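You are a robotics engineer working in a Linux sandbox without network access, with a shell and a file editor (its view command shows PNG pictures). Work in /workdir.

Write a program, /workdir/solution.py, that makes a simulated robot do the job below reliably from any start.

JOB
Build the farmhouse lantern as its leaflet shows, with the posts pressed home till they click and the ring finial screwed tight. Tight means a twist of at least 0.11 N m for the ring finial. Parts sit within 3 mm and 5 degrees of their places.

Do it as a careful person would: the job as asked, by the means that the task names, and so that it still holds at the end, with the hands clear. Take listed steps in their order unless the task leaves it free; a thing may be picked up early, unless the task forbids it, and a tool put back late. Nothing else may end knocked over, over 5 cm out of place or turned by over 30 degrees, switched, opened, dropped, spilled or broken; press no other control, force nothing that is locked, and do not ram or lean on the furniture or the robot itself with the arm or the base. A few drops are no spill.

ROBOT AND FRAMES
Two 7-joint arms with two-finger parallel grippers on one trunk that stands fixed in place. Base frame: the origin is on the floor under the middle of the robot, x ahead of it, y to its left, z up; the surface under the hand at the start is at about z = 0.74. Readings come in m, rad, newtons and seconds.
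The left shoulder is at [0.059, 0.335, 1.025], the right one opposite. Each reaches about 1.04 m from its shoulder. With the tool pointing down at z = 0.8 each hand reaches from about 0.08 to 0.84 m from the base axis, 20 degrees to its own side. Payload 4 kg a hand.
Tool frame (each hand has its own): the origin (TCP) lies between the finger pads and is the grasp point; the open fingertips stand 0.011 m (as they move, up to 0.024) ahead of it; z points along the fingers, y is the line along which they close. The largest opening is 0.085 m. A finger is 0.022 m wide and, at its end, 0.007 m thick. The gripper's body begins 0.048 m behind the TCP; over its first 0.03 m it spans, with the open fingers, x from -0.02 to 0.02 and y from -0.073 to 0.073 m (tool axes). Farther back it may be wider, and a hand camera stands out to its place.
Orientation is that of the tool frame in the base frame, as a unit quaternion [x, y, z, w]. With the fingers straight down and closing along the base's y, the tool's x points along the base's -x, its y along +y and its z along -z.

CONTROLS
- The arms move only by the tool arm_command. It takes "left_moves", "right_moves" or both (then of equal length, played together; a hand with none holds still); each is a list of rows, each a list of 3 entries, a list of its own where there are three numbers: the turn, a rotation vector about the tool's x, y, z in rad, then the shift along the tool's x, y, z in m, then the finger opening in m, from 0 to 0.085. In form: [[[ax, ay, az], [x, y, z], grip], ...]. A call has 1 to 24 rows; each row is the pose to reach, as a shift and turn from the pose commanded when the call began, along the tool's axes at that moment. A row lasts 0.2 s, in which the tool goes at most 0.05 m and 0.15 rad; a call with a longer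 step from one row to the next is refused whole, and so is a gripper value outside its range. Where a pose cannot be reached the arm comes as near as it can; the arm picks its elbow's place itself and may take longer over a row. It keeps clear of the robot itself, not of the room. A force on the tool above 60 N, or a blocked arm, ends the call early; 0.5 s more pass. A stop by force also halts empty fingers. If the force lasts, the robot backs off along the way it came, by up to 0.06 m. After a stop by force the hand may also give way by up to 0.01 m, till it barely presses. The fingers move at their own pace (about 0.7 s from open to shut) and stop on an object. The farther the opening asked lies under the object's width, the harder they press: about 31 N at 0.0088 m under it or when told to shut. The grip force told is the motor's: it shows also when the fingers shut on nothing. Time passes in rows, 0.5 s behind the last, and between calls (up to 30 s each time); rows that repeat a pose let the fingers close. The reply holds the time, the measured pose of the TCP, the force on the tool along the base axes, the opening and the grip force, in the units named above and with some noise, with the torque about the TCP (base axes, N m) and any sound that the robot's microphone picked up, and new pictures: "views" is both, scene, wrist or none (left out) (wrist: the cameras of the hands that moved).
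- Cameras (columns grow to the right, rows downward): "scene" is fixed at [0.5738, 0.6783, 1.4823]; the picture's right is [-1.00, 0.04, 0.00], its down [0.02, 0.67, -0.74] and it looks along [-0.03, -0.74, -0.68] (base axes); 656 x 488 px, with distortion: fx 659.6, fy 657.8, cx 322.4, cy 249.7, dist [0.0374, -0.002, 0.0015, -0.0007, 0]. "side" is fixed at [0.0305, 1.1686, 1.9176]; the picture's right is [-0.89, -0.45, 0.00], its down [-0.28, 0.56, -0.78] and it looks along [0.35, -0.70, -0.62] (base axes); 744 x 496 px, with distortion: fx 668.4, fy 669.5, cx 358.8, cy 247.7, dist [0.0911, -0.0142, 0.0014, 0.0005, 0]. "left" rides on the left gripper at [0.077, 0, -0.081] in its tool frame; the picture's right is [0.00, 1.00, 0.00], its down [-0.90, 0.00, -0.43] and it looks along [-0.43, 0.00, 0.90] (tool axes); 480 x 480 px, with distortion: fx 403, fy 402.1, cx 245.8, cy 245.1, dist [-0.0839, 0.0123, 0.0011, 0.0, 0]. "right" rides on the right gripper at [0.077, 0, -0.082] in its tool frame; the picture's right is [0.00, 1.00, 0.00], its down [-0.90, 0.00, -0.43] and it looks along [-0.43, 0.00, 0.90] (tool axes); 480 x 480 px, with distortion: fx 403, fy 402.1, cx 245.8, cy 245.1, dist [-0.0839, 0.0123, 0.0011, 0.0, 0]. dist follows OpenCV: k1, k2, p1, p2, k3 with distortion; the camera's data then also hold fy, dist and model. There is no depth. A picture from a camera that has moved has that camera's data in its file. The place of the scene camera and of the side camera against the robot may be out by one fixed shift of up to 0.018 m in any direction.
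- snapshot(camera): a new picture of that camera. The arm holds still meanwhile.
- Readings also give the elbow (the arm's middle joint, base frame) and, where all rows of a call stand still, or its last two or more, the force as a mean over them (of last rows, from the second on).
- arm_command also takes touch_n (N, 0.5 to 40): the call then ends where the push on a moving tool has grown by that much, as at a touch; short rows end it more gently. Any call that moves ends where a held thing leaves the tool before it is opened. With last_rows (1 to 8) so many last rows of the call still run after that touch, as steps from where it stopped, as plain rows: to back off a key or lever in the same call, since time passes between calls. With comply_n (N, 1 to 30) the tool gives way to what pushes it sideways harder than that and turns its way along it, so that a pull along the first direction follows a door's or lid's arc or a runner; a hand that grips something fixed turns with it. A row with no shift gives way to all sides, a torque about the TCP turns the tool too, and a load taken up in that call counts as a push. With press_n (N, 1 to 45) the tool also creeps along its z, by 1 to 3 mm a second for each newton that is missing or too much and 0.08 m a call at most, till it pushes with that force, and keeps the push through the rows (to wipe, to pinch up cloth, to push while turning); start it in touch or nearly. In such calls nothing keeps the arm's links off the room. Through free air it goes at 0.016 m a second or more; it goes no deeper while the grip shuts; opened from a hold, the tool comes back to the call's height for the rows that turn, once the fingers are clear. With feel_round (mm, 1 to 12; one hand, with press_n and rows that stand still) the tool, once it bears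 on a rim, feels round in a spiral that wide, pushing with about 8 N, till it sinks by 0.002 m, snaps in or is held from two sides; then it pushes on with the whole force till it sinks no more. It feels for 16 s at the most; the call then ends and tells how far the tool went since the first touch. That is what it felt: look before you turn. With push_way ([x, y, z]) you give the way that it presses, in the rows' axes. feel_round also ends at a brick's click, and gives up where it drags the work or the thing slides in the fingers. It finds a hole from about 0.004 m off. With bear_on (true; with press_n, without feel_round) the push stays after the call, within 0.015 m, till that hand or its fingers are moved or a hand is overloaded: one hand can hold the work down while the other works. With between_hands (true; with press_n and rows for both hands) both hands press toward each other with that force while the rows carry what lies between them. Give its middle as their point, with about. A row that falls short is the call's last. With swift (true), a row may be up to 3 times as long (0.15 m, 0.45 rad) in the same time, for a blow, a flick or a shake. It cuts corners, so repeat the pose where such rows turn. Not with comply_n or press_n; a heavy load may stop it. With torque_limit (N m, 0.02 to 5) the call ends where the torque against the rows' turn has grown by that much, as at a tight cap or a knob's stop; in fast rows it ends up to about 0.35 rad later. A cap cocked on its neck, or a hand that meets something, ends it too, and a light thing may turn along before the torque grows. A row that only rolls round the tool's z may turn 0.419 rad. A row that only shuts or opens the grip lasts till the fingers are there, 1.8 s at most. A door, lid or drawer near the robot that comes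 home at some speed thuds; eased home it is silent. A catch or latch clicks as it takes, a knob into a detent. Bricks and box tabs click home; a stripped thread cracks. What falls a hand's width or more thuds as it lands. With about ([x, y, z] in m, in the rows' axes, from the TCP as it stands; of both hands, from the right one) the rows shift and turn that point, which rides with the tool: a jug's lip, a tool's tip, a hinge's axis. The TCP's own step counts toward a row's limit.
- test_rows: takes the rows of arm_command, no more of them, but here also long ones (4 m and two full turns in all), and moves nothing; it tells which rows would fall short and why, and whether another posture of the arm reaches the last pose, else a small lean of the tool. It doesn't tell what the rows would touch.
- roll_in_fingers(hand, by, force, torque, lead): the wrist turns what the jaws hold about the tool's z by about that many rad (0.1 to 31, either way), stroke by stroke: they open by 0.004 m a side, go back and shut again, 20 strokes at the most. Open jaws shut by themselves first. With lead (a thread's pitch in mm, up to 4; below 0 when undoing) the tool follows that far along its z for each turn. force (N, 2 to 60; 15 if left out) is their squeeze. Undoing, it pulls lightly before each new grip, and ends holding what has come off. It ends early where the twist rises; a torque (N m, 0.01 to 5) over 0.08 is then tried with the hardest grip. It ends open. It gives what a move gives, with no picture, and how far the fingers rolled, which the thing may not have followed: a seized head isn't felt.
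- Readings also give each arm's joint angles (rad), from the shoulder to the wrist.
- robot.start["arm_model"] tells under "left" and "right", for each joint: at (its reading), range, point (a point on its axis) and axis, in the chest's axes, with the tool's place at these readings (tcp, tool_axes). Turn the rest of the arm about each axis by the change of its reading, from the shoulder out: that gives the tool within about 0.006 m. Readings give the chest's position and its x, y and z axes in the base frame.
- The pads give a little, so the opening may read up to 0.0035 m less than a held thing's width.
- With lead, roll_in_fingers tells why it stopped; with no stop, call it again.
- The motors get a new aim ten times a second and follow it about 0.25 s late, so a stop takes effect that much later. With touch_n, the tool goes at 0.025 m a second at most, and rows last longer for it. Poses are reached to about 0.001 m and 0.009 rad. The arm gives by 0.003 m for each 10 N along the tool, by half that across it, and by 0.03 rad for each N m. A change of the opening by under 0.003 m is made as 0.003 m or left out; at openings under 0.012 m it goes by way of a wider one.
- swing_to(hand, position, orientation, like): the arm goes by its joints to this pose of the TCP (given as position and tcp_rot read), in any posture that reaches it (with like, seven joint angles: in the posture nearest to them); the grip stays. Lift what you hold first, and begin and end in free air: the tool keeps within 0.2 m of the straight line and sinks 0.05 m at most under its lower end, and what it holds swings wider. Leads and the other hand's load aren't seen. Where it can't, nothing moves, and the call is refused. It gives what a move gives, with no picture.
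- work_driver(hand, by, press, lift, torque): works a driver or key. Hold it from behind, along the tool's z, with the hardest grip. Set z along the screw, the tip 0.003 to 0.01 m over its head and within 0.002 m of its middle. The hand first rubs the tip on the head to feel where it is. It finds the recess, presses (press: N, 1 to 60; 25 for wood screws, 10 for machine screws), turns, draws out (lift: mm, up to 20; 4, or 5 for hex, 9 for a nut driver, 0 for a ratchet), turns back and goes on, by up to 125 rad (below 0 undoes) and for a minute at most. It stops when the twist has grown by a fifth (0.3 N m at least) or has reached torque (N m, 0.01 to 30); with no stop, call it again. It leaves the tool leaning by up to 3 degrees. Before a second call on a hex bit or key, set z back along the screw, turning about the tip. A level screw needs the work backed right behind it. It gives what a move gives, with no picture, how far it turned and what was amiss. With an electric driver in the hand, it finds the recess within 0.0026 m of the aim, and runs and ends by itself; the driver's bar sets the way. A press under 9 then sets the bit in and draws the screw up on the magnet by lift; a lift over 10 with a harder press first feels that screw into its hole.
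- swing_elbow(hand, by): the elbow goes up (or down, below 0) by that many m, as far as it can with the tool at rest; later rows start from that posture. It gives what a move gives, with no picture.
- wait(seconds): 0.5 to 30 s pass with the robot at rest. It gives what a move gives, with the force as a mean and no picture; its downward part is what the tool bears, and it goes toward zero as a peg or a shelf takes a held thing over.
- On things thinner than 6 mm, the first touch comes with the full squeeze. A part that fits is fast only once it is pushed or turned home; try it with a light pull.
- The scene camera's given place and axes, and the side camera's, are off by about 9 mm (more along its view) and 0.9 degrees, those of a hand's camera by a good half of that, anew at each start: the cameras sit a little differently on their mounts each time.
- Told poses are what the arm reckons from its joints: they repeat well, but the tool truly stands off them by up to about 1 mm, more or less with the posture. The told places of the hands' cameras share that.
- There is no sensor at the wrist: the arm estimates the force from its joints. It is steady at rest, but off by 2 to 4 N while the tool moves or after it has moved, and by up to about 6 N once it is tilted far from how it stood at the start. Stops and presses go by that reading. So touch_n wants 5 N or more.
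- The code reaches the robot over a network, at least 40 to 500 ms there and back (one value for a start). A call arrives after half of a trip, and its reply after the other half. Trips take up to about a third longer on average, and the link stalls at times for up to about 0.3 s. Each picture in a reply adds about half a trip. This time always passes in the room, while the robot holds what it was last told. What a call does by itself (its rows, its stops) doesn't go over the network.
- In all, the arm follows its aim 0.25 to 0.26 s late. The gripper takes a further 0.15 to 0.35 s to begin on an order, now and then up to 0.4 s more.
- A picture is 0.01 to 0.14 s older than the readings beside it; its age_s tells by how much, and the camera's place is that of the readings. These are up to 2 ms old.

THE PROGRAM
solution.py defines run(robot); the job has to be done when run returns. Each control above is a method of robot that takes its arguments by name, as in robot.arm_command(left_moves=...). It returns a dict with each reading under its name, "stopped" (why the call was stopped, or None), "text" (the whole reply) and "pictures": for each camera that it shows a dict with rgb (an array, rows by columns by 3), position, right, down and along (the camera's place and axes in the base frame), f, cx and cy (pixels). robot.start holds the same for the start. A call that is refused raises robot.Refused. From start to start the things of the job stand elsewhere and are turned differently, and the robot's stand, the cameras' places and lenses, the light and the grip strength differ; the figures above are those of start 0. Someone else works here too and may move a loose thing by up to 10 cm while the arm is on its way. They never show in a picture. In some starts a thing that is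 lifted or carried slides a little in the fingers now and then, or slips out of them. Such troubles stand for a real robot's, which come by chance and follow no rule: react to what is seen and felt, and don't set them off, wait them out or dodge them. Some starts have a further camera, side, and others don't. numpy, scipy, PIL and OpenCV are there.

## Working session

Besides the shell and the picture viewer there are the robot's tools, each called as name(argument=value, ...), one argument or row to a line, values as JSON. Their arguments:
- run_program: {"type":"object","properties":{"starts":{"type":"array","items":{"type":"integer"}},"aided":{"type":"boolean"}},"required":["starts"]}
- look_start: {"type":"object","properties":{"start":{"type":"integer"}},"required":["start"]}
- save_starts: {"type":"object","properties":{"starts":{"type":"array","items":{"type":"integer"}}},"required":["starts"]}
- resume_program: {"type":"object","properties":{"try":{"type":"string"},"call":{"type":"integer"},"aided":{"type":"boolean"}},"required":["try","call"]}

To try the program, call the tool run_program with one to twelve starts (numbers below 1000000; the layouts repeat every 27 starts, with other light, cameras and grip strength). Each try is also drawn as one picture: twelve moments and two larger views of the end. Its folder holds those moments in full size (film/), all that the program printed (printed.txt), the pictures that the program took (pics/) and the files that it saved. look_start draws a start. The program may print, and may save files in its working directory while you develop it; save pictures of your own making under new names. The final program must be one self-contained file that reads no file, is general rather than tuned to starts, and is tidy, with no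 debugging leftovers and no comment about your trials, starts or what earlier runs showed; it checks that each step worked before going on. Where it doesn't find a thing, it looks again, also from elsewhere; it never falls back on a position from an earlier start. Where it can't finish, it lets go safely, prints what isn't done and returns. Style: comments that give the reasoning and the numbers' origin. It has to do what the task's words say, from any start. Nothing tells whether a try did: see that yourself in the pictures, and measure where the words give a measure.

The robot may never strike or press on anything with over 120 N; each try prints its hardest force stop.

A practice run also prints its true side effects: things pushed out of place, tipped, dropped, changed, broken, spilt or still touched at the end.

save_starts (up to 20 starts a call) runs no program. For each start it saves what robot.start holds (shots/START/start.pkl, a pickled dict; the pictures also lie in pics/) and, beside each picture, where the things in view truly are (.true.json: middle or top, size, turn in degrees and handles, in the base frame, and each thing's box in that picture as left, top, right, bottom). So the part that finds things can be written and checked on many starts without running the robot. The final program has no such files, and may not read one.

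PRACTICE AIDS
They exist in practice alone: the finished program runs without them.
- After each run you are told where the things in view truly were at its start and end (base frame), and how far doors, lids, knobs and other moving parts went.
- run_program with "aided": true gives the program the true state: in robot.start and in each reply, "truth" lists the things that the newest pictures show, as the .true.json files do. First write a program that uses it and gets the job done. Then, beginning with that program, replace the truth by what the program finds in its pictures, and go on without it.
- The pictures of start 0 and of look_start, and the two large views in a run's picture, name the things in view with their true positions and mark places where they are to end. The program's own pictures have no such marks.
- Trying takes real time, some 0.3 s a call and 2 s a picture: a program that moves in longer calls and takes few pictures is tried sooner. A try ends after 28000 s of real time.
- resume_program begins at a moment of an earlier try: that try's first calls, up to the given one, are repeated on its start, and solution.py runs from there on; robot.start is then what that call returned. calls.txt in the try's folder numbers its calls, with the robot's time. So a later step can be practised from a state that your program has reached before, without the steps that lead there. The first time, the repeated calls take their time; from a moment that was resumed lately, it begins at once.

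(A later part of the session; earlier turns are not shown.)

```bash
cd /workdir; cat src/d_arm.py
```

```text
# ------------------------------------------------------------------------------------------
# The arms
# ------------------------------------------------------------------------------------------

WIDE_OPEN = 0.085


@lru_cache(maxsize=None)
def finger_solids(opening_mm):
    """Both fingers with their links, pads first, in the tool's frame (from side views of a hand)."""
    half, tip = opening_mm / 2, fingertip(opening_mm * MM) / MM
    knuckle, heel = (half + 7.5, tip - 44.5), (half + 25.5, tip - 51)
    crank = np.array([56.9, -65.2]) + np.array([5.2, -24.4]) * opening_mm / 85

    def link(half_x, side, *joints):
        return Solid([(x, side * (y + dy), z + dz) for x in (half_x, -half_x) for y, z in joints
                      for dy, dz, _ in circle(6, 0, count=6)])

    solids = [Solid(box(11, 3.5, tip - 37.5, tip, 0, side * (half + 3.5))) for side in (1, -1)]
    for side in (1, -1):
        solids += [Solid(box(10.5, 3, tip - 40, tip - 6, 0, side * (half + 10))), link(14, side, knuckle, heel),
                   link(19.5, side, knuckle, (13.2, -77.5)), link(14, side, heel, crank), link(19.5, side, crank, (30, -84))]
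    return solids


PALM = [Solid(box(20, 22, -60, -48), box(20, 42, -96, -75)),
        Solid(circle(39, -250, count=12), circle(39, -95, count=12)),
        Solid(box(15, 23, -117, -78, -40)),
        Solid([(x, y, z) for y in (15, -15) for x, z in ((37, -125), (37, -112), (64, -90), (89, -79), (100, -101), (75, -115))]),
        Solid(box(26, 47, -163, -134, 56))]


def hand_solids(opening):
    return finger_solids(int(round(opening / MM))) + PALM


def tool_pose(place, yaw, lean):
    """Fingers down, the camera on the side that yaw points to, the fingers tipped that way by lean."""
    return upright(place, yaw) @ turn(X * np.pi) @ turn(Y * lean)


class Arm:
    """The geometry of one arm: a ball joint at the shoulder, an elbow and a ball joint at the
    wrist. The real one has offsets of some mm, which is near enough to choose postures by."""

    GIRTH = 0.05
    SWIVELS = np.array([0, 25, -20]) * DEG   # the elbow, outward from straight above

    def __init__(self, start, name):
        model = start["arm_model"][name]
        joints = np.array(model["point"] + [model["tcp"]])
        self.side = 1 if name == "left" else -1
        self.shoulder = np.array(start["chest position"]) + [joints[0, 0], joints[0, 1], joints[1, 2]]
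        self.upper, self.fore, self.wrist = norm(np.diff(joints[1::2], axis=0))
        # The last 6 mm of the full stretch take the elbow through 15 degrees; it lags there.
        self.reach = self.upper + self.fore - 0.007
        self.limits = np.array(model["range"])[:, 1]
        self.signs = np.array([-1, 1, 1, 1, 1, 1, 1] if name == "left" else [1, 1, -1, 1, -1, 1, -1])
        self.links = [[Solid(circle(self.GIRTH / MM, -40, count=8), circle(self.GIRTH / MM, length / MM + 40, count=8))]
                      for length in (self.upper, self.fore, 0.03)]

    def forward(self, joints):
        """For rows of joint angles: the places of shoulder, elbow and wrist, and the tool's pose."""
        t = np.atleast_2d(joints) * self.signs
        upper = Rotation.from_euler("ZY", t[:, :2])
        fore = upper * Rotation.from_euler("ZY", t[:, 2:4])
        hand = fore * Rotation.from_euler("ZYZ", t[:, 4:] + [0, 0, np.pi])
        elbow = self.shoulder + upper.apply(Z) * self.upper
        wrist = elbow + fore.apply(Z) * self.fore
        tools = np.tile(np.eye(4), (len(t), 1, 1))
        tools[:, :3, :3], tools[:, :3, 3] = hand.as_matrix(), wrist + hand.apply(Z) * self.wrist
        return np.stack([np.broadcast_to(self.shoulder, elbow.shape), elbow, wrist], 1), tools

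    def backward(self, tools, swivel, flip):
        """Joint angles for tool poses, and how far the wrist is from the shoulder."""
        span = tools[:, :3, 3] - tools[:, :3, 2] * self.wrist - self.shoulder
        stretch, along = norm(span), unit(span)
        ahead = np.minimum((self.upper ** 2 - self.fore ** 2 + stretch ** 2) / (2 * stretch), self.upper - 1e-5)[:, None]
        above = unit(Z - along * along[:, 2:])
        outward = np.cross(above, along) * self.side
        elbow = ahead * along + np.sqrt(self.upper ** 2 - ahead ** 2) * (np.cos(swivel) * above + np.sin(swivel) * outward)
        back = np.where((elbow[:, :2] * along[:, :2]).sum(1) < 0, -1, 1)
        first = np.c_[heading(elbow * back[:, None]), back * np.arccos(unit(elbow)[:, 2])]
        upper = Rotation.from_euler("ZY", first)
        f = upper.inv().apply(unit(span - elbow))
        second = np.c_[heading(f), np.arccos(np.clip(f[:, 2], -1, 1))]
        M = (upper * Rotation.from_euler("ZY", second)).inv().as_matrix() @ tools[:, :3, :3]
        third = np.c_[heading(M[:, :, 2] * flip), flip * np.arccos(np.clip(M[:, 2, 2], -1, 1)),
                      np.arctan2(-flip * M[:, 2, 1], flip * M[:, 2, 0])]
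        return np.c_[first, second, third] * self.signs, stretch

    def strain(self, joints, stretch):
        """How awkward postures are. Near a joint's end, at full stretch and where two axes line
        up, straight moves make the elbow wander off or fall short."""
        q = np.abs(joints)
        cost = ((q[:, 2] / 1.2) ** 2 + (q[:, 4] / 1.8) ** 2 + (q[:, 6] / 2.1) ** 4 + (q[:, 5] / 1.9) ** 8
                + 3 * np.exp(-(q[:, 5] / 0.3) ** 2) + 0.7 * np.exp(-(q[:, 1] / 0.15) ** 2)
                + (np.maximum(stretch - self.reach + 0.04, 0) / 0.028) ** 2)
        return np.where((q > self.limits - 0.12).any(1) | (stretch > self.reach + 1e-4), np.inf, cost)

    def postures(self, tools):
        """For each tool pose the least awkward joint angles, and their strain (inf: out of reach)."""
        tools = np.reshape(tools, (-1, 4, 4))
        ways = [self.backward(tools, swivel, flip) for swivel in self.SWIVELS for flip in (1, -1)]
        costs = np.array([self.strain(*way) for way in ways]) + np.repeat(np.abs(self.SWIVELS), 2)[:, None]
        best = costs.argmin(0), np.arange(len(tools))
        return np.array([way[0] for way in ways])[best], costs[best]

    def following(self, tool, joints):
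        """The joint angles that a straight move from this posture to a pose nearby ends in, or None."""
        (shoulder, elbow, wrist), = self.forward(joints)[0]
        along = unit(wrist - shoulder)
        above = unit(Z - along * along[2])
        swivel = np.arctan2((elbow - shoulder) @ np.cross(above, along) * self.side, (elbow - shoulder) @ above)
        ways = [self.backward(tool[None], swivel, flip) for flip in (1, -1)]
        q, stretch = min(ways, key=lambda way: norm(way[0][0] - joints))
        return q[0] if np.isfinite(self.strain(q, stretch)[0]) and np.abs(q[0] - joints).max() < 1.2 else None

    def eased(self, tool, pivot, most):
        """The tool pose, leant about a point toward the shoulder as far as its reach asks for."""
        span = backed(tool, self.wrist)[:3, 3] - self.shoulder
        axis = np.cross(span, span + self.shoulder - pivot)
        lean = (norm(span) - self.reach + 0.5 * MM) * norm(span) / max(norm(axis), 1e-6)
        return tool if lean <= 0 else turn_about(pivot, unit(axis) * min(1.05 * lean, most)) @ tool

    def balls(self, places, tool):
        """Centres of balls that fill the arm from above the shoulder to the hand."""
        stops = np.vstack([places, backed(tool, self.wrist - 0.06)[:3, 3]])
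        return np.vstack([np.linspace(a, b, n) for a, b, n in zip(stops, stops[1:], (9, 7, 2))])[2:]

    def limbs(self, joints, tool, opening, padding=0.0):
        """The bodies of the arm and the hand in a posture."""
        stops = np.vstack([self.forward(joints)[0][0], tool[:3, 3]])
        return [Body(hand_solids(opening), tool, padding)] + [
            Body(link, shift(a) @ swing(Z, b - a), padding) for link, a, b in zip(self.links, stops, stops[1:])]


class Robot:
    """The line to the robot: the newest readings, and what the microphone has picked up."""

    def __init__(self, robot):
        self.robot, self.readings, self.clicks = robot, robot.start, 0
        self.hands = Hand(self, "left"), Hand(self, "right")

    def call(self, control, **arguments):
        try:
            reply = getattr(self.robot, control)(**arguments)
        except self.robot.Refused as refusal:
            raise Mishap(f"{control} was refused: {refusal}") from refusal
        if "left_position" in reply:
            self.readings = reply
        heard = [line for line in reply["text"].splitlines() if line.startswith("heard")]
        self.clicks += any("snap" in line or "click" in line for line in heard)
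        return reply


class Hand(Arm):
    """One arm as it stands, with its camera, and the ways to move it."""

    def __init__(self, line, name):
        start = line.readings
        super().__init__(start, name)
        self.line, self.name = line, name
        self.order = WIDE_OPEN
        self.load = None
        self.lens = start["pictures"][name]
        self.told_mount = inv(self.T) @ camera_pose(self.lens)
        self.mount = self.told_mount

    def reading(self, what):
        return np.array(self.line.readings[f"{self.name}_{what}"])

    @property
    def T(self):
        return pose(Rotation.from_quat(self.reading("tcp_rot")).as_matrix(), self.reading("position"))

    @property
    def joints(self):
        return self.reading("joint angles")

    @property
    def opening(self):
        return float(self.reading("opening"))

    @property
    def other(self):
        return next(hand for hand in self.line.hands if hand is not self)

    def bodies(self, padding=0.0):
        return self.limbs(self.joints, self.T, self.opening, padding)

    def view(self, picture):
        """The camera's axes are told to one more decimal than the tool's, so they give the turn."""
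        tool = pose(camera_pose(picture)[:3, :3] @ self.told_mount[:3, :3].T, self.T[:3, 3])
        view = View(picture, [tool, self.mount], [Body(finger_solids(int(round(self.opening / MM))), tool)] + self.other.bodies())
        view.hand = self
        return view

    def look(self):
        return self.view(self.line.call("snapshot", camera=self.name)["pictures"][self.name])

    def outcome(self, reply):
        """True if the move ended at the touch or the twist that was asked for; other stops raise."""
        stopped = reply["stopped"] or ""
        if stopped and "asked" not in stopped:
            raise Mishap(stopped)
        if self.load and self.opening < self.load.width - 4.5 * MM:
            raise Mishap(f"the {self.load.kind.name} has slipped out")
        return bool(stopped)

    def play(self, poses, **options):
        """Go through these poses, one a row. Rows count from the commanded pose; taking the
        measured one for it makes each call undo the error that the last one has left."""
        origin = self.T
        for first in range(0, len(poses), 24):
            steps = [to_six(inv(origin) @ T) for T in poses[first:first + 24]]
            rows = [[step[:3].tolist(), step[3:].tolist(), self.order] for step in steps]
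            if self.outcome(self.line.call("arm_command", **{f"{self.name}_moves": rows}, **options)):
                return True
            origin = poses[first:first + 24][-1]
        return False

    def glide(self, *stops, step=0.02, turn_step=0.08, **options):
        """Straight lines through these poses, so far and so much round in each row."""
        poses = [self.T]
        for stop in stops:
            start = poses[-1]
            distance, angle = apart(start, stop)
            count = max(1, int(np.ceil(max(distance / step, angle / turn_step))))
            poses += [between(start, stop, (k + 1) / count) for k in range(count)]
        return self.play(poses[1:], **options)

    def grip(self, opening):
        self.order = float(np.clip(opening, 0.0, WIDE_OPEN))
        self.play([self.T])

    def swing_to(self, T, joints):
        quaternion = Rotation.from_matrix(T[:3, :3]).as_quat()
        self.outcome(self.line.call("swing_to", hand=self.name, position=T[:3, 3].tolist(),
                                    orientation=quaternion.tolist(), like=joints.tolist()))


def camera_pose(picture):
    u, _, v = np.linalg.svd(np.c_[picture["right"], picture["down"], picture["along"]])
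    return pose(u @ v, picture["position"])
```

```bash
cd /workdir; cat src/e_find.py src/f_scene.py; cat dev/h.py dev/d1.py
```

```text
# ------------------------------------------------------------------------------------------
# Finding parts by their colour and their silhouette
# ------------------------------------------------------------------------------------------

def ramp(x, zero, one):
    return np.clip((x - zero) / (one - zero), 0, 1)


def colours(view):
    """How white, black and green each pixel is, from 0 to 1. Hue and brightness are taken as
    logarithms against the wooden board in the same picture, which cancels the camera's cast
    and exposure. Against the board the table is 0.65 less warm and the white parts 0.35 less."""
    r, g, b = np.log(view.image + 6).transpose(2, 0, 1)
    warm, red, light = r - b, r - g, (r + g + b) / 3
    lit = light > np.percentile(light, 90) - 0.9
    wood = lit & (warm > 0.33) & (red > 0.1)
    ground = wood | (lit & (warm < -0.08))
    green = ramp(g - np.maximum(r, b), 0.0, 0.1) * ramp(g - (r + b) / 2, 0.1, 0.18)
    warm = warm - (np.median(warm[wood]) if wood.mean() > 0.03 else 0.48)
    red = red - (np.median(red[wood]) if wood.mean() > 0.03 else 0.17)
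    light = light - np.median(light[ground] if ground.mean() > 0.05 else light[lit])
    no_wood, no_table = ramp(red, -0.035, -0.075), ramp(warm, -0.56, -0.47)
    # Black faces that mirror the lamps are nearly as bright as the table in the shade.
    black = np.maximum(ramp(light, -0.85, -1.15), no_wood * ramp(light, -0.42 + 0.15 * no_table, -0.62 + 0.15 * no_table))
    white = no_wood * no_table * ramp(light, -0.8, -0.55)
    return {"white": white * (1 - green), "black": black * (1 - green), "green": green}


def silhouette(view, solids, T, size, corner=(0, 0), scale=1.0):
    """A mask of the pixels that solids cover, in a window of the picture at some scale."""
    mask = np.zeros((size[1], size[0]), np.uint8)
    points = apply(inv(view.T) @ T, np.vstack([solid.corners for solid in solids]))
    pixels = np.round(((view.pixels(points) + 0.5 - corner) * scale - 0.5) * 8).astype(np.int32)
    first = 0
    for solid in solids:
        these = slice(first, first + len(solid.corners))
        first = these.stop
        if points[these, 2].max() > 0.01:
            cv2.fillConvexPoly(mask, cv2.convexHull(pixels[these]), 1, cv2.LINE_8, 3)
    return mask


def grown(mask, by):
    return cv2.dilate(mask, cv2.getStructuringElement(cv2.MORPH_ELLIPSE, (2 * by + 1, 2 * by + 1)))


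class Scan:
    """What one view says about a colour: +1 where it shows, -1 where it doesn't, and 0 where
    the robot or a body that is accounted for may hide it."""

    GRAIN = 1.5 * MM   # the size of a pixel at which silhouettes are compared

    def __init__(self, view, colour, bodies):
        if not hasattr(view, "colours"):
            view.colours = colours(view)
        self.view = view
        covered = sum(silhouette(view, body.solids, body.T, view.size) for body in view.screens + list(bodies))
        self.known = 1 - grown((covered + np.zeros(view.size[::-1], np.uint8) > 0).astype(np.uint8), 2).astype(np.float32)
        self.signs = (2 * view.colours[colour] - 1).astype(np.float32) * self.known

    def window(self, image, corner, size, scale):
        M = np.array([[1, 0, corner[0] * scale], [0, 1, corner[1] * scale]]) / scale + [[0, 0, 0.5 / scale - 0.5]] * 2
        return cv2.warpAffine(image, M, tuple(size), flags=cv2.INTER_LINEAR | cv2.WARP_INVERSE_MAP)

    def template(self, shape, T):
        """Weights that sum to 1/2 inside the silhouette and to -1/2 in a band round it."""
        points = apply(inv(self.view.T) @ T, shape.corners)
        pixels = self.view.pixels(points)
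        if points[:, 2].min() < 0.03 or (pixels.max(0) < 0).any() or (pixels.min(0) > self.view.size).any():
            return None
        scale = min(1.0, points[:, 2].mean() / self.view.focal[0] / self.GRAIN)
        corner = pixels.min(0) - 6 / scale
        size = (np.ptp(pixels, axis=0) * scale + 12).astype(int)
        inner = silhouette(self.view, shape.solids, T, size, corner, scale)
        band = grown(inner, 4) - grown(inner, 1)
        return (inner / inner.sum() - band / band.sum()).astype(np.float32) / 2, corner, size, scale

    def verdict(self, shape, T):
        """How well the silhouette fits (1 at best), and the share of it that could be seen."""
        made = self.template(shape, T)
        if made is None:
            return 0.0, 0.0
        weights, *frame = made
        return float((weights * self.window(self.signs, *frame)).sum()), float((np.abs(weights) * self.window(self.known, *frame)).sum())

    def slide(self, shape, T, reach):
        """The best score within reach of a pose, sliding on the level, and the pose that has it."""
        made = self.template(shape, T)
        if made is None:
            return 0.0, T
        weights, corner, size, scale = made
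        rim = int(reach / self.GRAIN)
        area = self.window(self.signs, corner - rim / scale, size + 2 * rim, scale)
        _, score, _, best = cv2.minMaxLoc(cv2.matchTemplate(area, weights, cv2.TM_CCORR))
        middle = apply(T, shape.middle)
        moved = self.view.on_plane(self.view.project(middle) + (np.array(best) - rim) / scale, middle[2])[0]
        return score, shift(moved - middle) @ T

    def promising(self, shape, T, reach):
        """Whether there is enough of the colour near a pose to make up half the silhouette."""
        made = self.template(shape, T)
        if made is None:
            return False
        weights, corner, size, scale = made
        rim = int(reach / self.GRAIN) + (size.max() - size) // 2
        return (self.window(self.signs, corner - rim / scale, size + 2 * rim, scale) > 0).sum() > 0.45 * (weights > 0).sum()


def verdict(scans, shape, T):
    """The silhouette's fit over several views. What is less than 0.8 in sight loses in proportion."""
    scores, shares = np.array([scan.verdict(shape, T) for scan in scans]).T
    return float(scores @ shares / max(shares @ shares, 0.8 * shares.max(), 1e-6)), float(shares.max())


# ------------------------------------------------------------------------------------------
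# What is known of the table
# ------------------------------------------------------------------------------------------

class Part:
    """One part. Its pose is kept relative to its host: the hand that holds it, the base that it
    is fitted to, or nothing while it lies loose."""

    def __init__(self, kind, T):
        self.kind, self.host, self.local = kind, None, T
        self.width = 0.0

    @property
    def T(self):
        return self.local if self.host is None else self.host.T @ self.local

    @property
    def middle(self):
        return apply(self.T, self.kind.shape.middle)

    def pass_to(self, host):
        self.local = self.T if host is None else inv(host.T) @ self.T
        self.host = host

    def body(self):
        return Body(self.kind.shape.solids, self.T)


def board_shape():
    """Origin: the middle of the top face. Its rear edge merges with the leaflet's foot."""
    s = Shape()
    s.solid(box(165, 420, -9, 0))
    s.edge((-165, -420, 0), (-165, 420, 0), Z, -X)
    for side in (1, -1):
        s.edge((-165, side * 420, 0), (165, side * 420, 0), Z, side * Y)
    return s


BOARD = board_shape()
# Round the board: the table, the leaflet on its stand behind it, and the wall to its right.
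TABLE = [Solid(box(520, 900, -60, -9))]
LEAFLET = [Solid(box(100, 215, -9, -3, 268), box(15, 215, 250, 260, 353))]
WALL = [Solid(box(1000, 50, -100, 1500, 0, -660))]
TRUNK = [Solid(box(200, 450, 0, 900))]
# The racks hold posts and panels by their lowest 16 mm, and the disc lies on a block.
STANDS = {POST: [Solid(box(18, 18, -16, 0))], PANEL: [Solid(box(12, 55, 0, 15))], DISC: [Solid(box(14, 14, -8, 0))]}
LIFTED = {POST: 4 * MM, DISC: 8 * MM}
KIT = [(FRAME, 1), (ROOF, 1), (WREATH, 1), (CANDLE, 1), (PANEL, 4), (POST, 4), (HOLDER, 1), (DISC, 1), (FINIAL, 1)]


def shaken(view, turn_sigma=0.08 * DEG, shift_sigma=0.6 * MM):
    """A view's chain with the error of the arm's told pose as an unknown."""
    return [view.chain[0], Unknown(np.eye(4), turn_sigma, shift_sigma)] + view.chain[1:]


class Scene:
    SURE = 0.55   # silhouettes of parts in place score 0.7 to 1, chance fits up to about 0.45
    CELL = 0.05

    def __init__(self, table_height):
        self.board = shift(0.6, 0, table_height + 9 * MM)
        self.base = None
        self.parts, self.stands = [], []

    def loose(self, kind=None):
        return [p for p in self.parts if p.host is None and p is not self.base and kind in (None, p.kind)]

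    def fitted(self, *kinds):
        return [p for p in self.parts if p.host is self.base and p.kind in kinds]

    def missing(self):
        return [kind for kind, count in KIT if sum(p.kind is kind for p in self.parts) < count]

    def others(self, *but):
        return [p.body() for p in self.parts if p not in but]

    def furniture(self):
        return self.stands + [Body(TABLE + BOARD.solids, self.board), Body(LEAFLET, self.board, 8 * MM),
                              Body(WALL, self.board, 20 * MM), Body(TRUNK, np.eye(4))]

    def scans(self, views, kind, *but):
        known = self.others(*but) + ([Body(LEAFLET, self.board)] if self.base else [])
        return [Scan(view, kind.colour, known) for view in views]

    def resting(self, kind, T):
        """The pose, moved up or down to lie on the board or the table."""
        corners = apply(T, kind.shape.corners)
        on_board = (np.abs(apply(inv(self.board), corners)[:, :2]) < BOARD.corners.max(0)[:2]).all(1) | (self.base is None)
        lift = (self.board[2, 3] - np.where(on_board, 0, 9 * MM) - corners[:, 2]).max()
        return raised(T, lift + (LIFTED.get(kind, 0) if tilt_of(T) < 0.3 else 0))

    def guesses(self, kind, scans, rests, centre, radius):
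        """Where the silhouettes of a kind fit the views best, over all places and turns."""
        shape, found = kind.shape, []
        steps = np.arange(-radius, radius + 1e-6, self.CELL)
        cells = [centre + [x, y, 0] for x in steps for y in steps if 0.25 < centre[0] + x < self.board[0, 3] + 0.35]
        for rest in rests:
            lying = rest @ shift(-shape.middle)
            period = 2 * np.pi if tilt_of(rest) > 0.3 else 2 * np.pi / kind.turns if kind.turns else 1e-3
            # Turn in steps that move the outermost point by 5 mm.
            count = int(np.ceil(period * norm(apply(lying, shape.corners)[:, :2]).max() / (5 * MM)))
            for cell in cells:
                first = self.resting(kind, upright(cell) @ lying)
                for scan in scans:
                    if scan.promising(shape, first, 0.6 * self.CELL):
                        turned = [turn_about(cell, Z * period * k / count) @ first for k in range(count)]
                        found += sorted((scan.slide(shape, T, 0.6 * self.CELL) for T in turned), key=lambda f: -f[0])[:2]
        distinct = []
        for score, T in sorted(found, key=lambda f: -f[0]):
            if score > 0.25 and all(not self.alike(kind, T, other) for other in distinct):
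                distinct.append(T)
        return distinct

    @staticmethod
    def alike(kind, A, B, distance=8 * MM, angle=20 * DEG):
        return norm(apply(A, kind.shape.middle) - apply(B, kind.shape.middle)) < distance and apart(kind.nearest(A, B), B)[1] < angle

    def refine(self, kind, T, views, but=(), spread=5 * MM, lean=6 * DEG):
        """Fit a loose part's edges, starting from a guess. Returns its pose and the agreement."""
        middle = apply(T, kind.shape.middle)
        moved = Unknown(shift(middle), [lean, lean, 10 * DEG], [spread, spread, 2.5 * MM])
        chain = [moved, shift(-middle) @ T]
        others = self.others(*but)
        sights = [Sight(view, kind.shape, backwards(shaken(view)) + chain, others) for view in views]
        sights = [sight for sight in sights if len(sight.samples) > 10]
        if not sights:
            return T, 0.0
        first = np.clip(max(1.2 * spread * s.view.focal[0] / norm(s.view.T[:3, 3] - middle) for s in sights), 4, 20)
        fit(sights, np.geomspace(first, 1.5, 8))
        return product(chain), agreement(sights, 1.5)

    def seek(self, kind, views, count=1, centre=None, radius=0.65, fallen=False, but=()):
        """The poses of up to so many parts of a kind that the views show and nothing accounts for."""
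        rests = kind.rests if fallen or kind is FINIAL else kind.rests[:1]
        scans = self.scans(views, kind, *but)
        centre = self.board[:3, 3] if centre is None else centre
        judged = []
        for T in self.guesses(kind, scans, rests, centre, radius)[:2 * count + 3]:
            T, edges = self.refine(kind, self.resting(kind, T), views, but)
            score, _ = verdict(scans, kind.shape, T)
            if score > self.SURE and edges > 0.35:
                judged.append((score + edges, T))
        found = []
        for _, T in sorted(judged, key=lambda j: -j[0]):
            if all(Room([Body(kind.shape.solids, other)]).gap(kind.shape.solids, T, MM) > -MM for other in found):
                found.append(T)
        return found[:count]

    def take_stock(self, views, fallen=False):
        """Add the parts that are missing and that the views show. Large ones go first, so that
        their pixels are accounted for before the small ones are looked for."""
        for kind, count in KIT:
            lacking = count - sum(p.kind is kind for p in self.parts)
            if lacking:
                self.parts += [Part(kind, T) for T in self.seek(kind, views, lacking, fallen=fallen)]

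    def calibrate(self, views):
        """Fit the base and both cameras' mounts together. Each view alone would let a mount's
        error pass for a shift of the base; views from several sides tell the two apart."""
        base = Unknown(self.base.T, [0.1 * DEG, 0.1 * DEG, 3 * DEG], [10 * MM, 10 * MM, 3 * MM])
        mounts = {view.hand: Unknown(view.hand.mount, 0.6 * DEG, 6 * MM) for view in views}
        for view in views:
            view.chain[1] = mounts[view.hand]
        sights = [Sight(view, BASE.shape, backwards(shaken(view, 0.03 * DEG, 0.3 * MM)) + [base]) for view in views]
        fit(sights, (20, 16, 12, 8, 6, 4, 3, 2, 2, 1.5))
        for view in views:
            view.hand.mount = view.chain[1] = mounts[view.hand].T
        self.base.local = base.T
        return agreement(sights)

    def find_board(self, views):
        """The base stands near the middle of the board, squared to it."""
        board = Unknown(upright(self.base.T[:3, 3] - 24 * MM * Z, wrap(yaw_of(self.base.T), np.pi / 2)) @ shift(20 * MM * X),
                        [1e-4, 1e-4, 3 * DEG], [20 * MM, 20 * MM, 1e-4])
        fit([Sight(view, BOARD, backwards(shaken(view)) + [board]) for view in views], (25, 18, 12, 8, 5, 3, 2))
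        self.board = board.T
import sys,pickle,glob,time
import numpy as np
np.set_printoptions(precision=3,suppress=True,linewidth=170)
for _f in sorted(glob.glob('/workdir/src/[a-z]_*.py')): exec(compile(open(_f).read(),_f,'exec'),globals())
from PIL import Image
def six(T): s=to_six(T); return np.r_[s[:3]/DEG,s[3:]/MM]
def draw(view,sights,scale=2,crop=None,gamma=0.8,rgb=None):
    im=(255*((view.picture['rgb'] if rgb is None else rgb)/255.)**gamma).astype(np.uint8)
    im=cv2.resize(im,None,fx=scale,fy=scale,interpolation=cv2.INTER_CUBIC)
    pts=[]
    for s in sights:
        if s.view is not view or not len(s.samples): continue
        s.measure(2.2)
        for a,o,c in zip(s.at,s.offset,s.clear):
            col=(0,255,0) if abs(o)<1.2 and c>0.25 else (255,0,0)
            cv2.circle(im,tuple(np.round(((a+0.5)*scale-0.5)*16).astype(int)),12,col,-1,cv2.LINE_AA,4)
        pts.append(s.at)
    if crop=='auto' and pts:
        p=np.vstack(pts);lo=np.maximum(p.min(0)-12,0).astype(int);hi=(p.max(0)+12).astype(int);crop=(lo[0],lo[1],hi[0],hi[1])
    if crop and crop!='auto': im=im[crop[1]*scale:crop[3]*scale,crop[0]*scale:crop[2]*scale]
    return im
def save(ims,cols=None,path='/workdir/tmp/a.png',maxw=1900):
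    cols=cols or len(ims); rows=[]
    for k in range(0,len(ims),cols):
        r=ims[k:k+cols];H=max(o.shape[0] for o in r)
        rows.append(np.hstack([np.pad(o,((0,H-o.shape[0]+2),(0,2),(0,0))) for o in r]))
    W=max(r.shape[1] for r in rows)
    M=np.vstack([np.pad(r,((0,0),(0,W-r.shape[1]),(0,0))) for r in rows])
    f=min(1,maxw/M.shape[1],1500/M.shape[0])
    if f<1: M=cv2.resize(M,None,fx=f,fy=f,interpolation=cv2.INTER_AREA)
    Image.fromarray(M).save(path)
class Still:
    Refused=RuntimeError
    def __init__(s,start): s.start=start
TRUE={'base':'lantern base','candle holder':'candle holder','wreath':'boxwood candle ring','candle':'pillar candle','post':'corner post','panel':'cross panel','top frame':'top frame','roof':'lantern roof','disc':'roof disc','ring finial':'ring finial'}
def versus(kind,T,truth):
    c=apply(T,kind.shape.middle);L=[t for t in truth if t['name']==TRUE[kind.name]]
    if not L: return 'no truth'
    t=min(L,key=lambda t:norm(np.array(t['centre'])-c))
    return f"{kind.name:13s} d {np.round((c-t['centre'])*1000,1)} tilt {tilt_of(T)/DEG:.1f}/{t['tilt']} yaw {wrap(yaw_of(T)/DEG-t['yaw'],90) if kind.turns else 0:.1f}"
exec(open('/workdir/dev/h.py').read())
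out=[]
for k in eval(sys.argv[1]):
    S=pickle.load(open(f'/workdir/runs/016_start{k}/shots.pkl','rb'))
    line=Robot(Still(S[0][2]));H={h.name:h for h in line.hands};V=[];truth=[]
    for n,c,st,r in S[:10]:
        line.readings=st;V.append(H[c].view(r['pictures'][c]));truth+=r['truth']
    for h in line.hands:
        q=h.joints;print(six(inv(h.T)@h.forward(q)[1][0]),h.postures(h.T)[0]-q,h.following(h.T,q)-q)
    sc=Scene(0.74);t=time.time()
    f=sc.seek(BASE,V[2:4]);print(versus(BASE,f[0],truth),time.time()-t)
    sc.base=Part(BASE,f[0]);sc.parts.append(sc.base)
    print('cal',sc.calibrate(V),versus(BASE,sc.base.T,truth),time.time()-t)
    sc.find_board(V);print('board',six(inv(sc.base.T)@sc.board),time.time()-t)
    W=[V[i] for i in (2,3,6,9)]
    for kind,count in KIT:
        t=time.time();F=sc.seek(kind,W,count);print(kind.name,len(F),round(time.time()-t,1))
        for T in F:
            print('   ',versus(kind,T,truth),np.round(verdict(sc.scans(W,kind),kind.shape,T),2),round(sc.refine(kind,T,W)[1],2))
        sc.parts+=[Part(kind,T) for T in F]
    for v in W[1:]: out.append(draw(v,[Sight(v,p.kind.shape,[inv(v.T)@p.T],sc.others(p)) for p in sc.parts]))
save(out,3)
```

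View /workdir/start0/pics/000_scene.png

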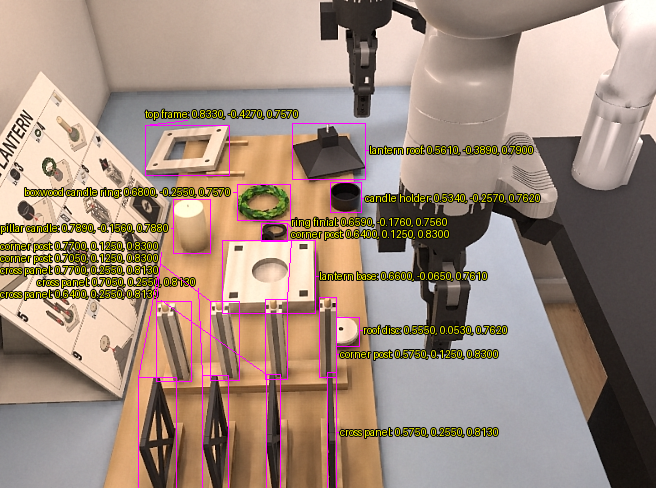

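```bash
cd /workdir; cat old/exp16.py; ls runs; ls shots | head -50; python3 -c "
import pickle
L=pickle.load(open('dev/layouts.pkl','rb'))
print(type(L), len(L))
k=list(L)[0] if isinstance(L,dict) else 0
print(k, L[k])
" | cut -c1-3000
```

```text
import cv2
import numpy as np
from scipy.spatial import ConvexHull
from scipy.spatial.transform import Rotation

MM = 0.001
DEG = np.pi / 180
X, Y, Z = np.eye(3)


# --------------------------------------------------------------------------------------
# Rigid motions, as 4 x 4 matrices
# --------------------------------------------------------------------------------------

def norm(v):
    return np.linalg.norm(v, axis=-1)


def unit(v):
    v = np.asarray(v, float)
    return v / np.maximum(norm(v), 1e-12)[..., None]


def pose(axes=None, place=(0, 0, 0)):
    T = np.eye(4)
    if axes is not None:
        T[:3, :3] = axes
    T[:3, 3] = place
    return T


def shift(*by):
    return pose(place=by[0] if len(by) == 1 else by)


def turn(rotation_vector):
    return pose(cv2.Rodrigues(np.asarray(rotation_vector, float))[0])


def turn_about(point, rotation_vector):
    return shift(point) @ turn(rotation_vector) @ shift(-np.asarray(point))


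def inv(T):
    return pose(T[:3, :3].T, -T[:3, :3].T @ T[:3, 3])


def apply(T, points):
    return np.asarray(points, float) @ T[:3, :3].T + T[:3, 3]


def rotvec(T):
    return Rotation.from_matrix(T[:3, :3]).as_rotvec()


def to_six(T):
    return np.r_[rotvec(T), T[:3, 3]]


def from_six(v):
    return shift(v[3:]) @ turn(v[:3])


def angle_between(a, b):
    return float(np.arctan2(norm(np.cross(a, b)), np.dot(a, b)))


def swing(a, b):
    """The shortest turn that takes direction a to direction b."""
    return turn(unit(np.cross(a, b)) * angle_between(a, b))


def wrap(angle, period=2 * np.pi):
    return (angle + period / 2) % period - period / 2


def heading(v):
    return float(np.arctan2(v[1], v[0]))


def level(angle):
    """The horizontal unit vector with this heading."""
    return np.array([np.cos(angle), np.sin(angle), 0.0])


def upright(place, yaw=0.0):
    return shift(place) @ turn(Z * yaw)


def tilt_of(T):
    return angle_between(T[:3, 2], Z)


def yaw_of(T):
    return heading((swing(T[:3, 2], Z) @ T)[:3, 0])


# --------------------------------------------------------------------------------------
# Shapes: sampled edges (to compare with pictures) and convex solids (to hide and to hit)
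# --------------------------------------------------------------------------------------

def rectangle(half_x, half_y, z, x=0.0, y=0.0):
    return np.array([[x + a * half_x, y + b * half_y, z] for a, b in ((1, -1), (1, 1), (-1, 1), (-1, -1))])


def circle(radius, z, x=0.0, y=0.0, count=None):
    count = count or int(np.clip(radius * 2, 16, 48))
    a = np.arange(count) * 2 * np.pi / count
    return np.c_[x + radius * np.cos(a), y + radius * np.sin(a), np.full(count, float(z))]


def box(half_x, half_y, low, high, x=0.0, y=0.0):
    return np.vstack([rectangle(half_x, half_y, low, x, y), rectangle(half_x, half_y, high, x, y)])


class Solid:
    """The convex hull of some points (m), kept as planes: normals @ p <= offsets inside."""

    def __init__(self, corners):
        hull = ConvexHull(corners)
        planes = np.unique(np.round(hull.equations, 6), axis=0)
        self.corners = np.asarray(corners)[hull.vertices]
        self.normals, self.offsets = planes[:, :3], -planes[:, 3]
        self.middle = self.corners.mean(0)
        self.radius = norm(self.corners - self.middle).max()

    def distance(self, points):
        """Below zero inside; outside never more than the true distance."""
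        return (points @ self.normals.T - self.offsets).max(-1)

    def hides(self, eye, points, grow):
        """Which points lie behind this solid, grown by a margin, as seen from the eye."""
        rays = points - eye
        towards = self.middle - eye
        near = norm(np.cross(rays, towards)) < (self.radius + 2 * abs(grow)) * norm(rays)
        hidden = np.zeros(len(points), bool)
        if near.any():
            rate = rays[near] @ self.normals.T
            room = self.offsets + grow - self.normals @ eye
            at = room / np.where(np.abs(rate) < 1e-12, 1e-12, rate)
            enter = np.where(rate < 0, at, 0.0).max(1)
            leave = np.where(rate >= 0, at, np.inf).min(1)
            hidden[near] = (enter < leave) & (enter < 1 - 3 * max(grow, 0) / norm(rays[near]))
        return hidden


class Shape:
    """Built from measures in mm. Every edge sample knows the normals of its two faces, which
    tell from any side whether it is an outline, a crease or hidden."""

    SPACING = 2.0

    def __init__(self, dark=False):
        self.dark = dark
        self.solids = []
        self.samples = np.zeros((0, 15))

    def edge(self, a, b, face, other_face, sharp=True, coarse=True):
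        a, b = np.asarray(a, float), np.asarray(b, float)
        count = max(1, round(norm(b - a) / self.SPACING))
        points = a + (np.arange(count)[:, None] + 0.5) / count * (b - a)
        rest = np.r_[unit(b - a), unit(face), unit(other_face), sharp, coarse, len(self.samples)]
        self.samples = np.vstack([self.samples, np.c_[points * MM, np.tile(rest, (count, 1))]])

    def solid(self, *corners):
        self.solids.append(Solid(np.vstack(corners) * MM))

    def loft(self, low, high, draw="low high sides", hole=False, smooth=False, solid=True, below=None, above=None):
        """The wall between two loops that run anticlockwise. below and above are the loops that
        the surface goes on to, where it doesn't end in a flat cap."""
        def walls(a, b):
            return unit(np.cross(np.roll(a + b, -1, 0) - a - b, b - a)) * (-1 if hole else 1)

        axis = unit(np.cross(low - low.mean(0), np.roll(low, -1, 0) - low.mean(0)).sum(0))
        wall = walls(low, high)
        under = np.tile(-axis, (len(low), 1)) if below is None else walls(below, low)
        over = np.tile(axis, (len(low), 1)) if above is None else walls(high, above)
        for i in range(len(low)):
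            j = (i + 1) % len(low)
            if "low" in draw:
                self.edge(low[i], low[j], wall[i], under[i], sharp="soft" not in draw)
            if "high" in draw:
                self.edge(high[i], high[j], wall[i], over[i], sharp="soft" not in draw)
            if "sides" in draw and not hole:
                self.edge(low[j], high[j], wall[i], wall[j], sharp=not smooth)
        if solid and not hole:
            self.solid(low[::max(1, len(low) // 16)], high[::max(1, len(low) // 16)])

    def torus(self, radius, tube, where=np.eye(4), count=48):
        """A ring round the z axis of where (whose place is in mm)."""
        a = np.linspace(0, 2 * np.pi, 24, endpoint=False)
        loops = [apply(where, circle(radius + tube * np.cos(b), tube * np.sin(b), count=count)) for b in a]
        for k in range(len(loops)):
            ahead = np.roll(loops[k], -1, 0) - loops[k]
            faces = [unit(np.cross(ahead, loops[(k + d + 1) % len(a)] - loops[(k + d) % len(a)])) for d in (-1, 0)]
            rows = np.c_[(loops[k] + ahead / 2) * MM, unit(ahead), faces[0], faces[1], np.zeros(count), np.ones(count), np.full(count, len(self.samples))]
            self.samples = np.vstack([self.samples, rows])
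        step = count // 12
        for i in range(0, count, step):
            self.solid(*[loop[[i, (i + step) % count]] for loop in loops[::3]])

import pickle
DOWN=np.diag([-1.,1,-1])
def tool(place,yaw=180,lean=0):
    """yaw: heading of tool x (camera side), lean: tool z tipped toward the camera side by deg"""
    return shift(place)@turn(Z*(yaw*DEG+np.pi))@pose(DOWN)@turn(Y*lean*DEG)
def untwist(T):
    S=swing(-Z,T[:3,2]); return rotvec(S),heading((inv(S)@T)[:3,0])
MOUNT={'left':np.array([0.077,0,-0.0806]),'right':np.array([0.077,0,-0.082])}
CAMA=np.array([-0.431,0,0.902])
SHOTS=[]
def dump(): pickle.dump(SHOTS,open('shots.pkl','wb'))
class Rig:
    def __init__(s,robot):
        s.r=robot;s.last=robot.start;s.L=Arm(s,'left');s.R=Arm(s,'right');s.truth={}
        s.note(robot.start)
    def note(s,r):
        if 'truth' in r:
            t=r['truth']; t=t['things'] if isinstance(t,dict) else t
            seen={}
            for k in t: seen.setdefault(k['name'],[]).append(k)
            s.truth.update(seen)
    def call(s,name,**kw):
        r=getattr(s.r,name)(**kw); s.note(r)
        if 'left_position' in r: s.last=r
        return r
    def snap(s,cam,name=None):
        r=s.call('snapshot',camera=cam); SHOTS.append((name,cam,dict(s.last),dict(r))); return r
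    def tr(s,n): return [(k['centre'],k['yaw'],k['tilt']) for k in s.truth.get(n,[])]
class Arm:
    def __init__(s,rig,h):
        s.rig=rig;s.h=h;s.g=0.085;s.S=np.array([0.06,0.33 if h=='left' else -0.33,1.0248])
        s.psi=None
    @property
    def T(s): return pose(Rotation.from_quat(s.rig.last[s.h+'_tcp_rot']).as_matrix(),s.rig.last[s.h+'_position'])
    def cmd(s,rows,**kw):
        return s.rig.call('arm_command',**{s.h+'_moves':rows},**kw)
    def go(s,T,g=None,step=0.04,astep=0.13,hold=0,**kw):
        if g is not None: s.g=g
        A=s.T; a,ya=untwist(A); b,yb=untwist(T)
        q7=s.rig.last[s.h+'_joint angles'][6]*(1 if s.h=='right' else -1)
        ra=heading(A[:3,3]-s.S); rb=heading(T[:3,3]-s.S)
        ya=ra+q7+wrap(ya-ra-q7); yb=rb+wrap(yb-rb)
        if abs(wrap(yb-ya))<0.5: yb=ya+wrap(yb-ya)
        n=max(1,int(np.ceil(norm(T[:3,3]-A[:3,3])/step)),int(np.ceil((norm(b-a)+abs(yb-ya))/astep)))
        P=[shift(A[:3,3]+(T[:3,3]-A[:3,3])*k/n)@turn(a+(b-a)*k/n)@tool([0,0,0],(ya+(yb-ya)*k/n)/DEG) for k in range(1,n+1)]
        P+=[P[-1]]*hold
        while P:
            rows=[]
            for Q in P[:20]:
                D=inv(A)@Q; rows.append([rotvec(D),D[:3,3],s.g])
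            A=P[:20][-1];P=P[20:]
            r=s.cmd(rows,**kw)
            if r['stopped']: print(s.h,'STOP',r['stopped']);return r
            if 'reach' in r['text']: print([l for l in r['text'].split('\n') if 'reach' in l]);A=s.T
        return r
    def rel(s,d,n=None,w=(0,0,0),hold=0,**kw):
        R=s.T[:3,:3]; d=R.T@np.array(d,float); w=R.T@np.array(w,float)
        n=n or max(1,int(np.ceil(norm(d)/0.02)))
        rows=[[w*k/n,d*k/n,s.g] for k in range(1,n+1)]
        return s.cmd(rows+[rows[-1]]*hold,**kw)
    def grip(s,g,**kw):
        s.g=g; r=s.cmd([[[0,0,0],[0,0,0],g]],**kw); s.say('grip'); return r
    def say(s,m=''):
        r=s.rig.last;h=s.h
        extra=[l for l in r['text'].split('\n') if not l.startswith(('left_','right_','chest','t:','left joints','right joints','truth','hardest','stops so far','stopped in'))]
        print(m,'t',r['t'],r[h+'_position'],'F',r[h+'_force'],'M',r[h+'_moment'],'o',r[h+'_opening'],r[h+'_gripper_force'],(r['stopped'] or '')[:90],extra or '')
    def view(s,target,dist,yaw,lean):
        T=tool([0,0,0],yaw,lean); R=T[:3,:3]
        T[:3,3]=np.array(target)-R@CAMA*dist-R@MOUNT[s.h]; return T
    def look(s,target,dist,yaw,lean,name=None,**kw):
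        s.go(s.view(target,dist,yaw,lean),hold=1,**kw); return s.snap(name)
    def snap(s,name=None): return s.rig.snap(s.h,name)
def tip(w): return 0.024-(0.057-np.sqrt(0.057**2-(w/2-0.006)**2))
def up(T,d): return shift(0,0,d)@T
def Rz(a): return turn(Z*a)[:3,:3]
def Ry(a): return turn(Y*a)[:3,:3]
SIGN={'left':np.array([-1,1,1,1,1,1,1]),'right':np.array([1,1,-1,1,-1,1,-1])}
def ik(h,T,sw=0.0,flip=1):
    S=np.array([0.06,0.33 if h=='left' else -0.33,1.0248]);W=T[:3,3]-0.3095*T[:3,2];d=norm(W-S);n=(W-S)/d
    a=(0.4208**2-0.3144**2+d*d)/(2*d);r=np.sqrt(max(0.4208**2-a*a,1e-6))
    upv=unit(Z-n*n[2]);side=np.cross(upv,n)*(1 if h=='left' else -1)
    E=S+a*n+r*(np.cos(sw)*upv+np.sin(sw)*side)
    u=unit(E-S);t1=heading(u);t2=np.arccos(u[2]);R=Rz(t1)@Ry(t2)
    f=R.T@unit(W-E);t3=heading(f);t4=np.arccos(f[2]);R=R@Rz(t3)@Ry(t4)
    M=R.T@T[:3,:3]@Rz(np.pi);t5=heading(M[:,2]*flip);t6=flip*np.arccos(M[2,2]);t7=heading(((Rz(t5)@Ry(t6)).T@M)[:,0])
    return np.array([t1,t2,t3,t4,t5,t6,t7])*SIGN[h],E
def swingto(A,T,sw=0.0,flip=1):
    q,E=ik(A.h,T,sw*DEG,flip);t0=A.rig.last['t']
    try: r=A.rig.call('swing_to',hand=A.h,position=T[:3,3],orientation=Rotation.from_matrix(T[:3,:3]).as_quat(),like=q)
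    except Exception as e: print('REFUSED',e,q);return
    D=to_six(inv(T)@A.T)
    print('swing dt',round(r['t']-t0,1),'dq',np.round(r[A.h+'_joint angles']-q,2),'q',np.round(q,2),'err',np.round(D[:3]/DEG,1),np.round(D[3:]*1000,1),r['stopped'] or '',[l for l in r['text'].split('\n') if not l.startswith(('left_','right_','chest','t:','left joints','right joints','truth','hardest','stops so'))] or '')
Arm.swing=swingto
def run(robot):
    G=Rig(robot);L,R=G.L,G.R
    for h in('left','right'): SHOTS.append(('start',h,dict(robot.start),{'pictures':{h:robot.start['pictures'][h]},'truth':robot.start['truth']}))
    for A in(L,R):
        q=G.last[A.h+'_joint angles'][6]*SIGN[A.h][6]
        print('q7',q)
    def roll(A):
        q=G.last[A.h+'_joint angles'][6]*SIGN[A.h][6]
        return [[[0,0,-np.sign(q)*np.pi*j/8],[0,0,0],0.085] for j in range(1,9)]
    G.call('arm_command',left_moves=roll(L),right_moves=roll(R));print(G.last['left_joint angles'],G.last['right_joint angles'],G.last['t'])
    L.swing(L.view([0.62,0.25,0.75],0.45,0,25));L.snap('survey')
    R.swing(R.view([0.62,-0.1,0.75],0.45,0,25));R.snap('survey')
    B=np.array(G.tr('lantern base')[0][0])+[0,0,0.012]
    R.look(B,0.27,70,55,'cal');R.look(B,0.27,-30,5,'cal')
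    R.look(B+[0.02,-0.34,-0.02],0.45,0,25,'survey')
    L.look(B,0.27,-70,55,'cal');L.look(B,0.3,10,15,'cal')
    L.look(B+[0.0,0.25,-0.02],0.45,0,25,'survey')
    def near(n,p): return min(G.tr(n),key=lambda k:norm(np.array(k[0])-p))
    def odd(r): return [l[:150] for l in r['text'].split('\n') if not l.startswith(('left_','right_','chest','t:','left joints','right joints','truth','hardest','stops so far')) and 'picture' not in l and '.png' not in l]
    def test(A,n,p,off,yaw,lean,op,high,way):
        c=np.array(near(n,p)[0]);T=tool(c+off,yaw,lean)
        A.g=op;A.go(up(T,0.12 if high<0.15 else 0.06));A.snap('pre '+n);c2=np.array(near(n,c)[0])
        if norm(c2-c)>0.003: print('!!MOVED early',n,c,near(n,c),G.last['t']);c=c2;T=tool(c+off,yaw,lean);A.go(up(T,0.07))
        A.go(T);A.snap('at '+n);c2=np.array(near(n,c)[0])
        if norm(c2-c)>0.003: print('!!MOVED late',n,c,near(n,c),G.last['t']);A.go(up(T,0.2));return
        A.g=0.0;A.cmd([[[0,0,0],[0,0,0],0.0]])
        out=[]
        for Q in(up(T,high),shift(way)@up(T,high),up(T,0.03)):
            r=A.go(Q);A.snap('held '+n);k=near(n,A.T[:3,3]-off)
            out.append((np.round((k[0]+off-A.T[:3,3])*1000).tolist(),k[2],r[A.h+'_opening'],odd(r) or ''))
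            if r['stopped']: print('!!LOST',n,k,r['t'],A.T[:3,3]);break
        print(n,out)
        if not r['stopped']: A.go(up(T,0.002))
        A.g=op;A.cmd([[[0,0,0],[0,0,0],op]]);A.go(up(A.T,0.07 if high>0.15 else 0.2))
    test(L,'corner post',B+[-0.085,0.19,0.05],np.array([0,0,0.055]),0,15,0.04,0.16,[-0.1,-0.1,0])
    test(L,'cross panel',B+[-0.085,0.32,0.05],np.array([0,0,0.068]),-90,10,0.035,0.16,[-0.1,-0.1,0])
    L.go(tool([0.45,0.3,1.05],0,10))
    test(R,'candle holder',B,np.array([0,0,0.022]),0,5,0.08,0.12,[-0.1,0.1,0.05])
    test(R,'pillar candle',B,np.array([0,0,0.03]),0,15,0.075,0.12,[-0.1,0.1,0.05])
    k=G.tr('lantern roof')[0]
    test(R,'lantern roof',B,np.array([0,0,0.032]),wrap(k[1],90),5,0.07,0.12,[0,0.15,0.05])
    dump()
003_start0
004_start0
005_start0
006_start21
007_start21
008_start21
009_start21
010_start21
011_start21
012_start21
013_start21
014_start21
015_start21
016_start100
016_start101
016_start102
016_start103
0
1
10
11
12
13
14
15
16
17
18
19
2
20
21
22
23
24
25
26
3
4
5
6
7
8
9
<class 'dict'> 27
0 {'boxwood candle ring': [{'name': 'boxwood candle ring', 'centre': [0.68, -0.255, 0.757], 'size': [0.092, 0.088, 0.016], 'yaw': -90.0, 'tilt': 0, 'foot_top_z': [0.749, 0.765], 'box': [93, 264, 182, 342]}], 'candle holder': [{'name': 'candle holder', 'centre': [0.534, -0.257, 0.762], 'size': [0.054, 0.054, 0.026], 'yaw': 81.0, 'tilt': 0, 'foot_top_z': [0.749, 0.775], 'box': [79, 136, 149, 204]}], 'corner post': [{'name': 'corner post', 'centre': [0.575, 0.125, 0.83], 'size': [0.02, 0.02, 0.152], 'yaw': -90.0, 'tilt': 0, 'foot_top_z': [0.754, 0.906]}, {'name': 'corner post', 'centre': [0.64, 0.125, 0.83], 'size': [0.02, 0.02, 0.152], 'yaw': -90.0, 'tilt': 0, 'foot_top_z': [0.754, 0.906], 'box': [494, 265, 500, 286]}, {'name': 'corner post',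 'centre': [0.705, 0.125, 0.83], 'size': [0.02, 0.02, 0.152], 'yaw': -90.0, 'tilt': 0, 'foot_top_z': [0.754, 0.906], 'box': [478, 317, 499, 357]}, {'name': 'corner post', 'centre': [0.77, 0.125, 0.83], 'size': [0.02, 0.02, 0.152], 'yaw': -90.0, 'tilt': 0, 'foot_top_z': [0.754, 0.906], 'box': [462, 362, 498, 426]}], 'cross panel': [{'name': 'cross panel', 'centre': [0.575, 0.255, 0.813], 'size': [0.091, 0.006, 0.129], 'yaw': -90.0, 'tilt': 0, 'foot_top_z': [0.749, 0.878]}, {'name': 'cross panel', 'centre': [0.64, 0.255, 0.813], 'size': [0.091, 0.006, 0.129], 'yaw': -90.0, 'tilt': 0, 'foot_top_z': [0.749, 0.878]}, {'name': 'cross panel', 'centre': [0.705, 0.255, 0.813], 'size': [0.091, 0.006, 0.129], 'yaw': -90.0, 'tilt': 0, 'foot_top_z': [0.749, 0.878]}, {'name': 'cross panel', 'centre': [0.77, 0.255, 0.813], 'size': [0.091, 0.006, 0.129], 'yaw': -90.0, 'tilt': 0, 'foot_top_z': [0.749, 0.878]}], 'lantern base': [{'name': 'lantern base', 'centre': [0.66, -0.065, 0.761], 'size': [0.136, 0.136, 0.024], 'yaw': -90.0, 'tilt': 0, 'foot_top_z': [0.749, 0.773], 'box': [254, 224, 401, 350]}], 'lantern roof': [{'name': 'lantern roof', 'centre': [0.561, -0.389, 0.79], 'size': [0.112, 0.112, 0.083], 'yaw': 15.0, 'tilt': 0, 'foot_top_z': [0.749, 0.832], 'box': [-8, 122, 64, 257]}], 'pillar candle': [{'name': 'pillar candle', 'centre': [0.789, -0.156, 0.788], 'size': [0.047, 0.047, 0.079], 'yaw': 70.0, 'tilt': 0, 'foot_top_z': [0.749, 0.828], 'box': [209, 363, 255, 446]}], 'ring finial': [{'name': 'ring finial', 'centre': [0.659, -0.176, 0.756], 'size': [0.045, 0.022, 0.055], 'yaw': -23.0, 'tilt': 99, 'foot_top_z': [0.741, 0.771], 'box': [188, 266, 241, 307]}], 'roof disc': [{'name': 'roof disc', 'centre': [0.555, 0.053, 0.762], 'size': [0.05, 0.05, 0.01], 'yaw': -90.0, 'tilt': 0, 'foot_top_z':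 [0.757, 0.767], 'box': [428, 164, 484, 218]}], 'top frame': [{'name': 'top frame', 'centre': [0.833, -0.427, 0.757], 'size': [0.136, 0.136, 0.012], 'yaw': 83.0, 'tilt': 8, 'foot_top_z': [0.74, 0.774], 'box': [-7, 366, 80, 445]}]}
```

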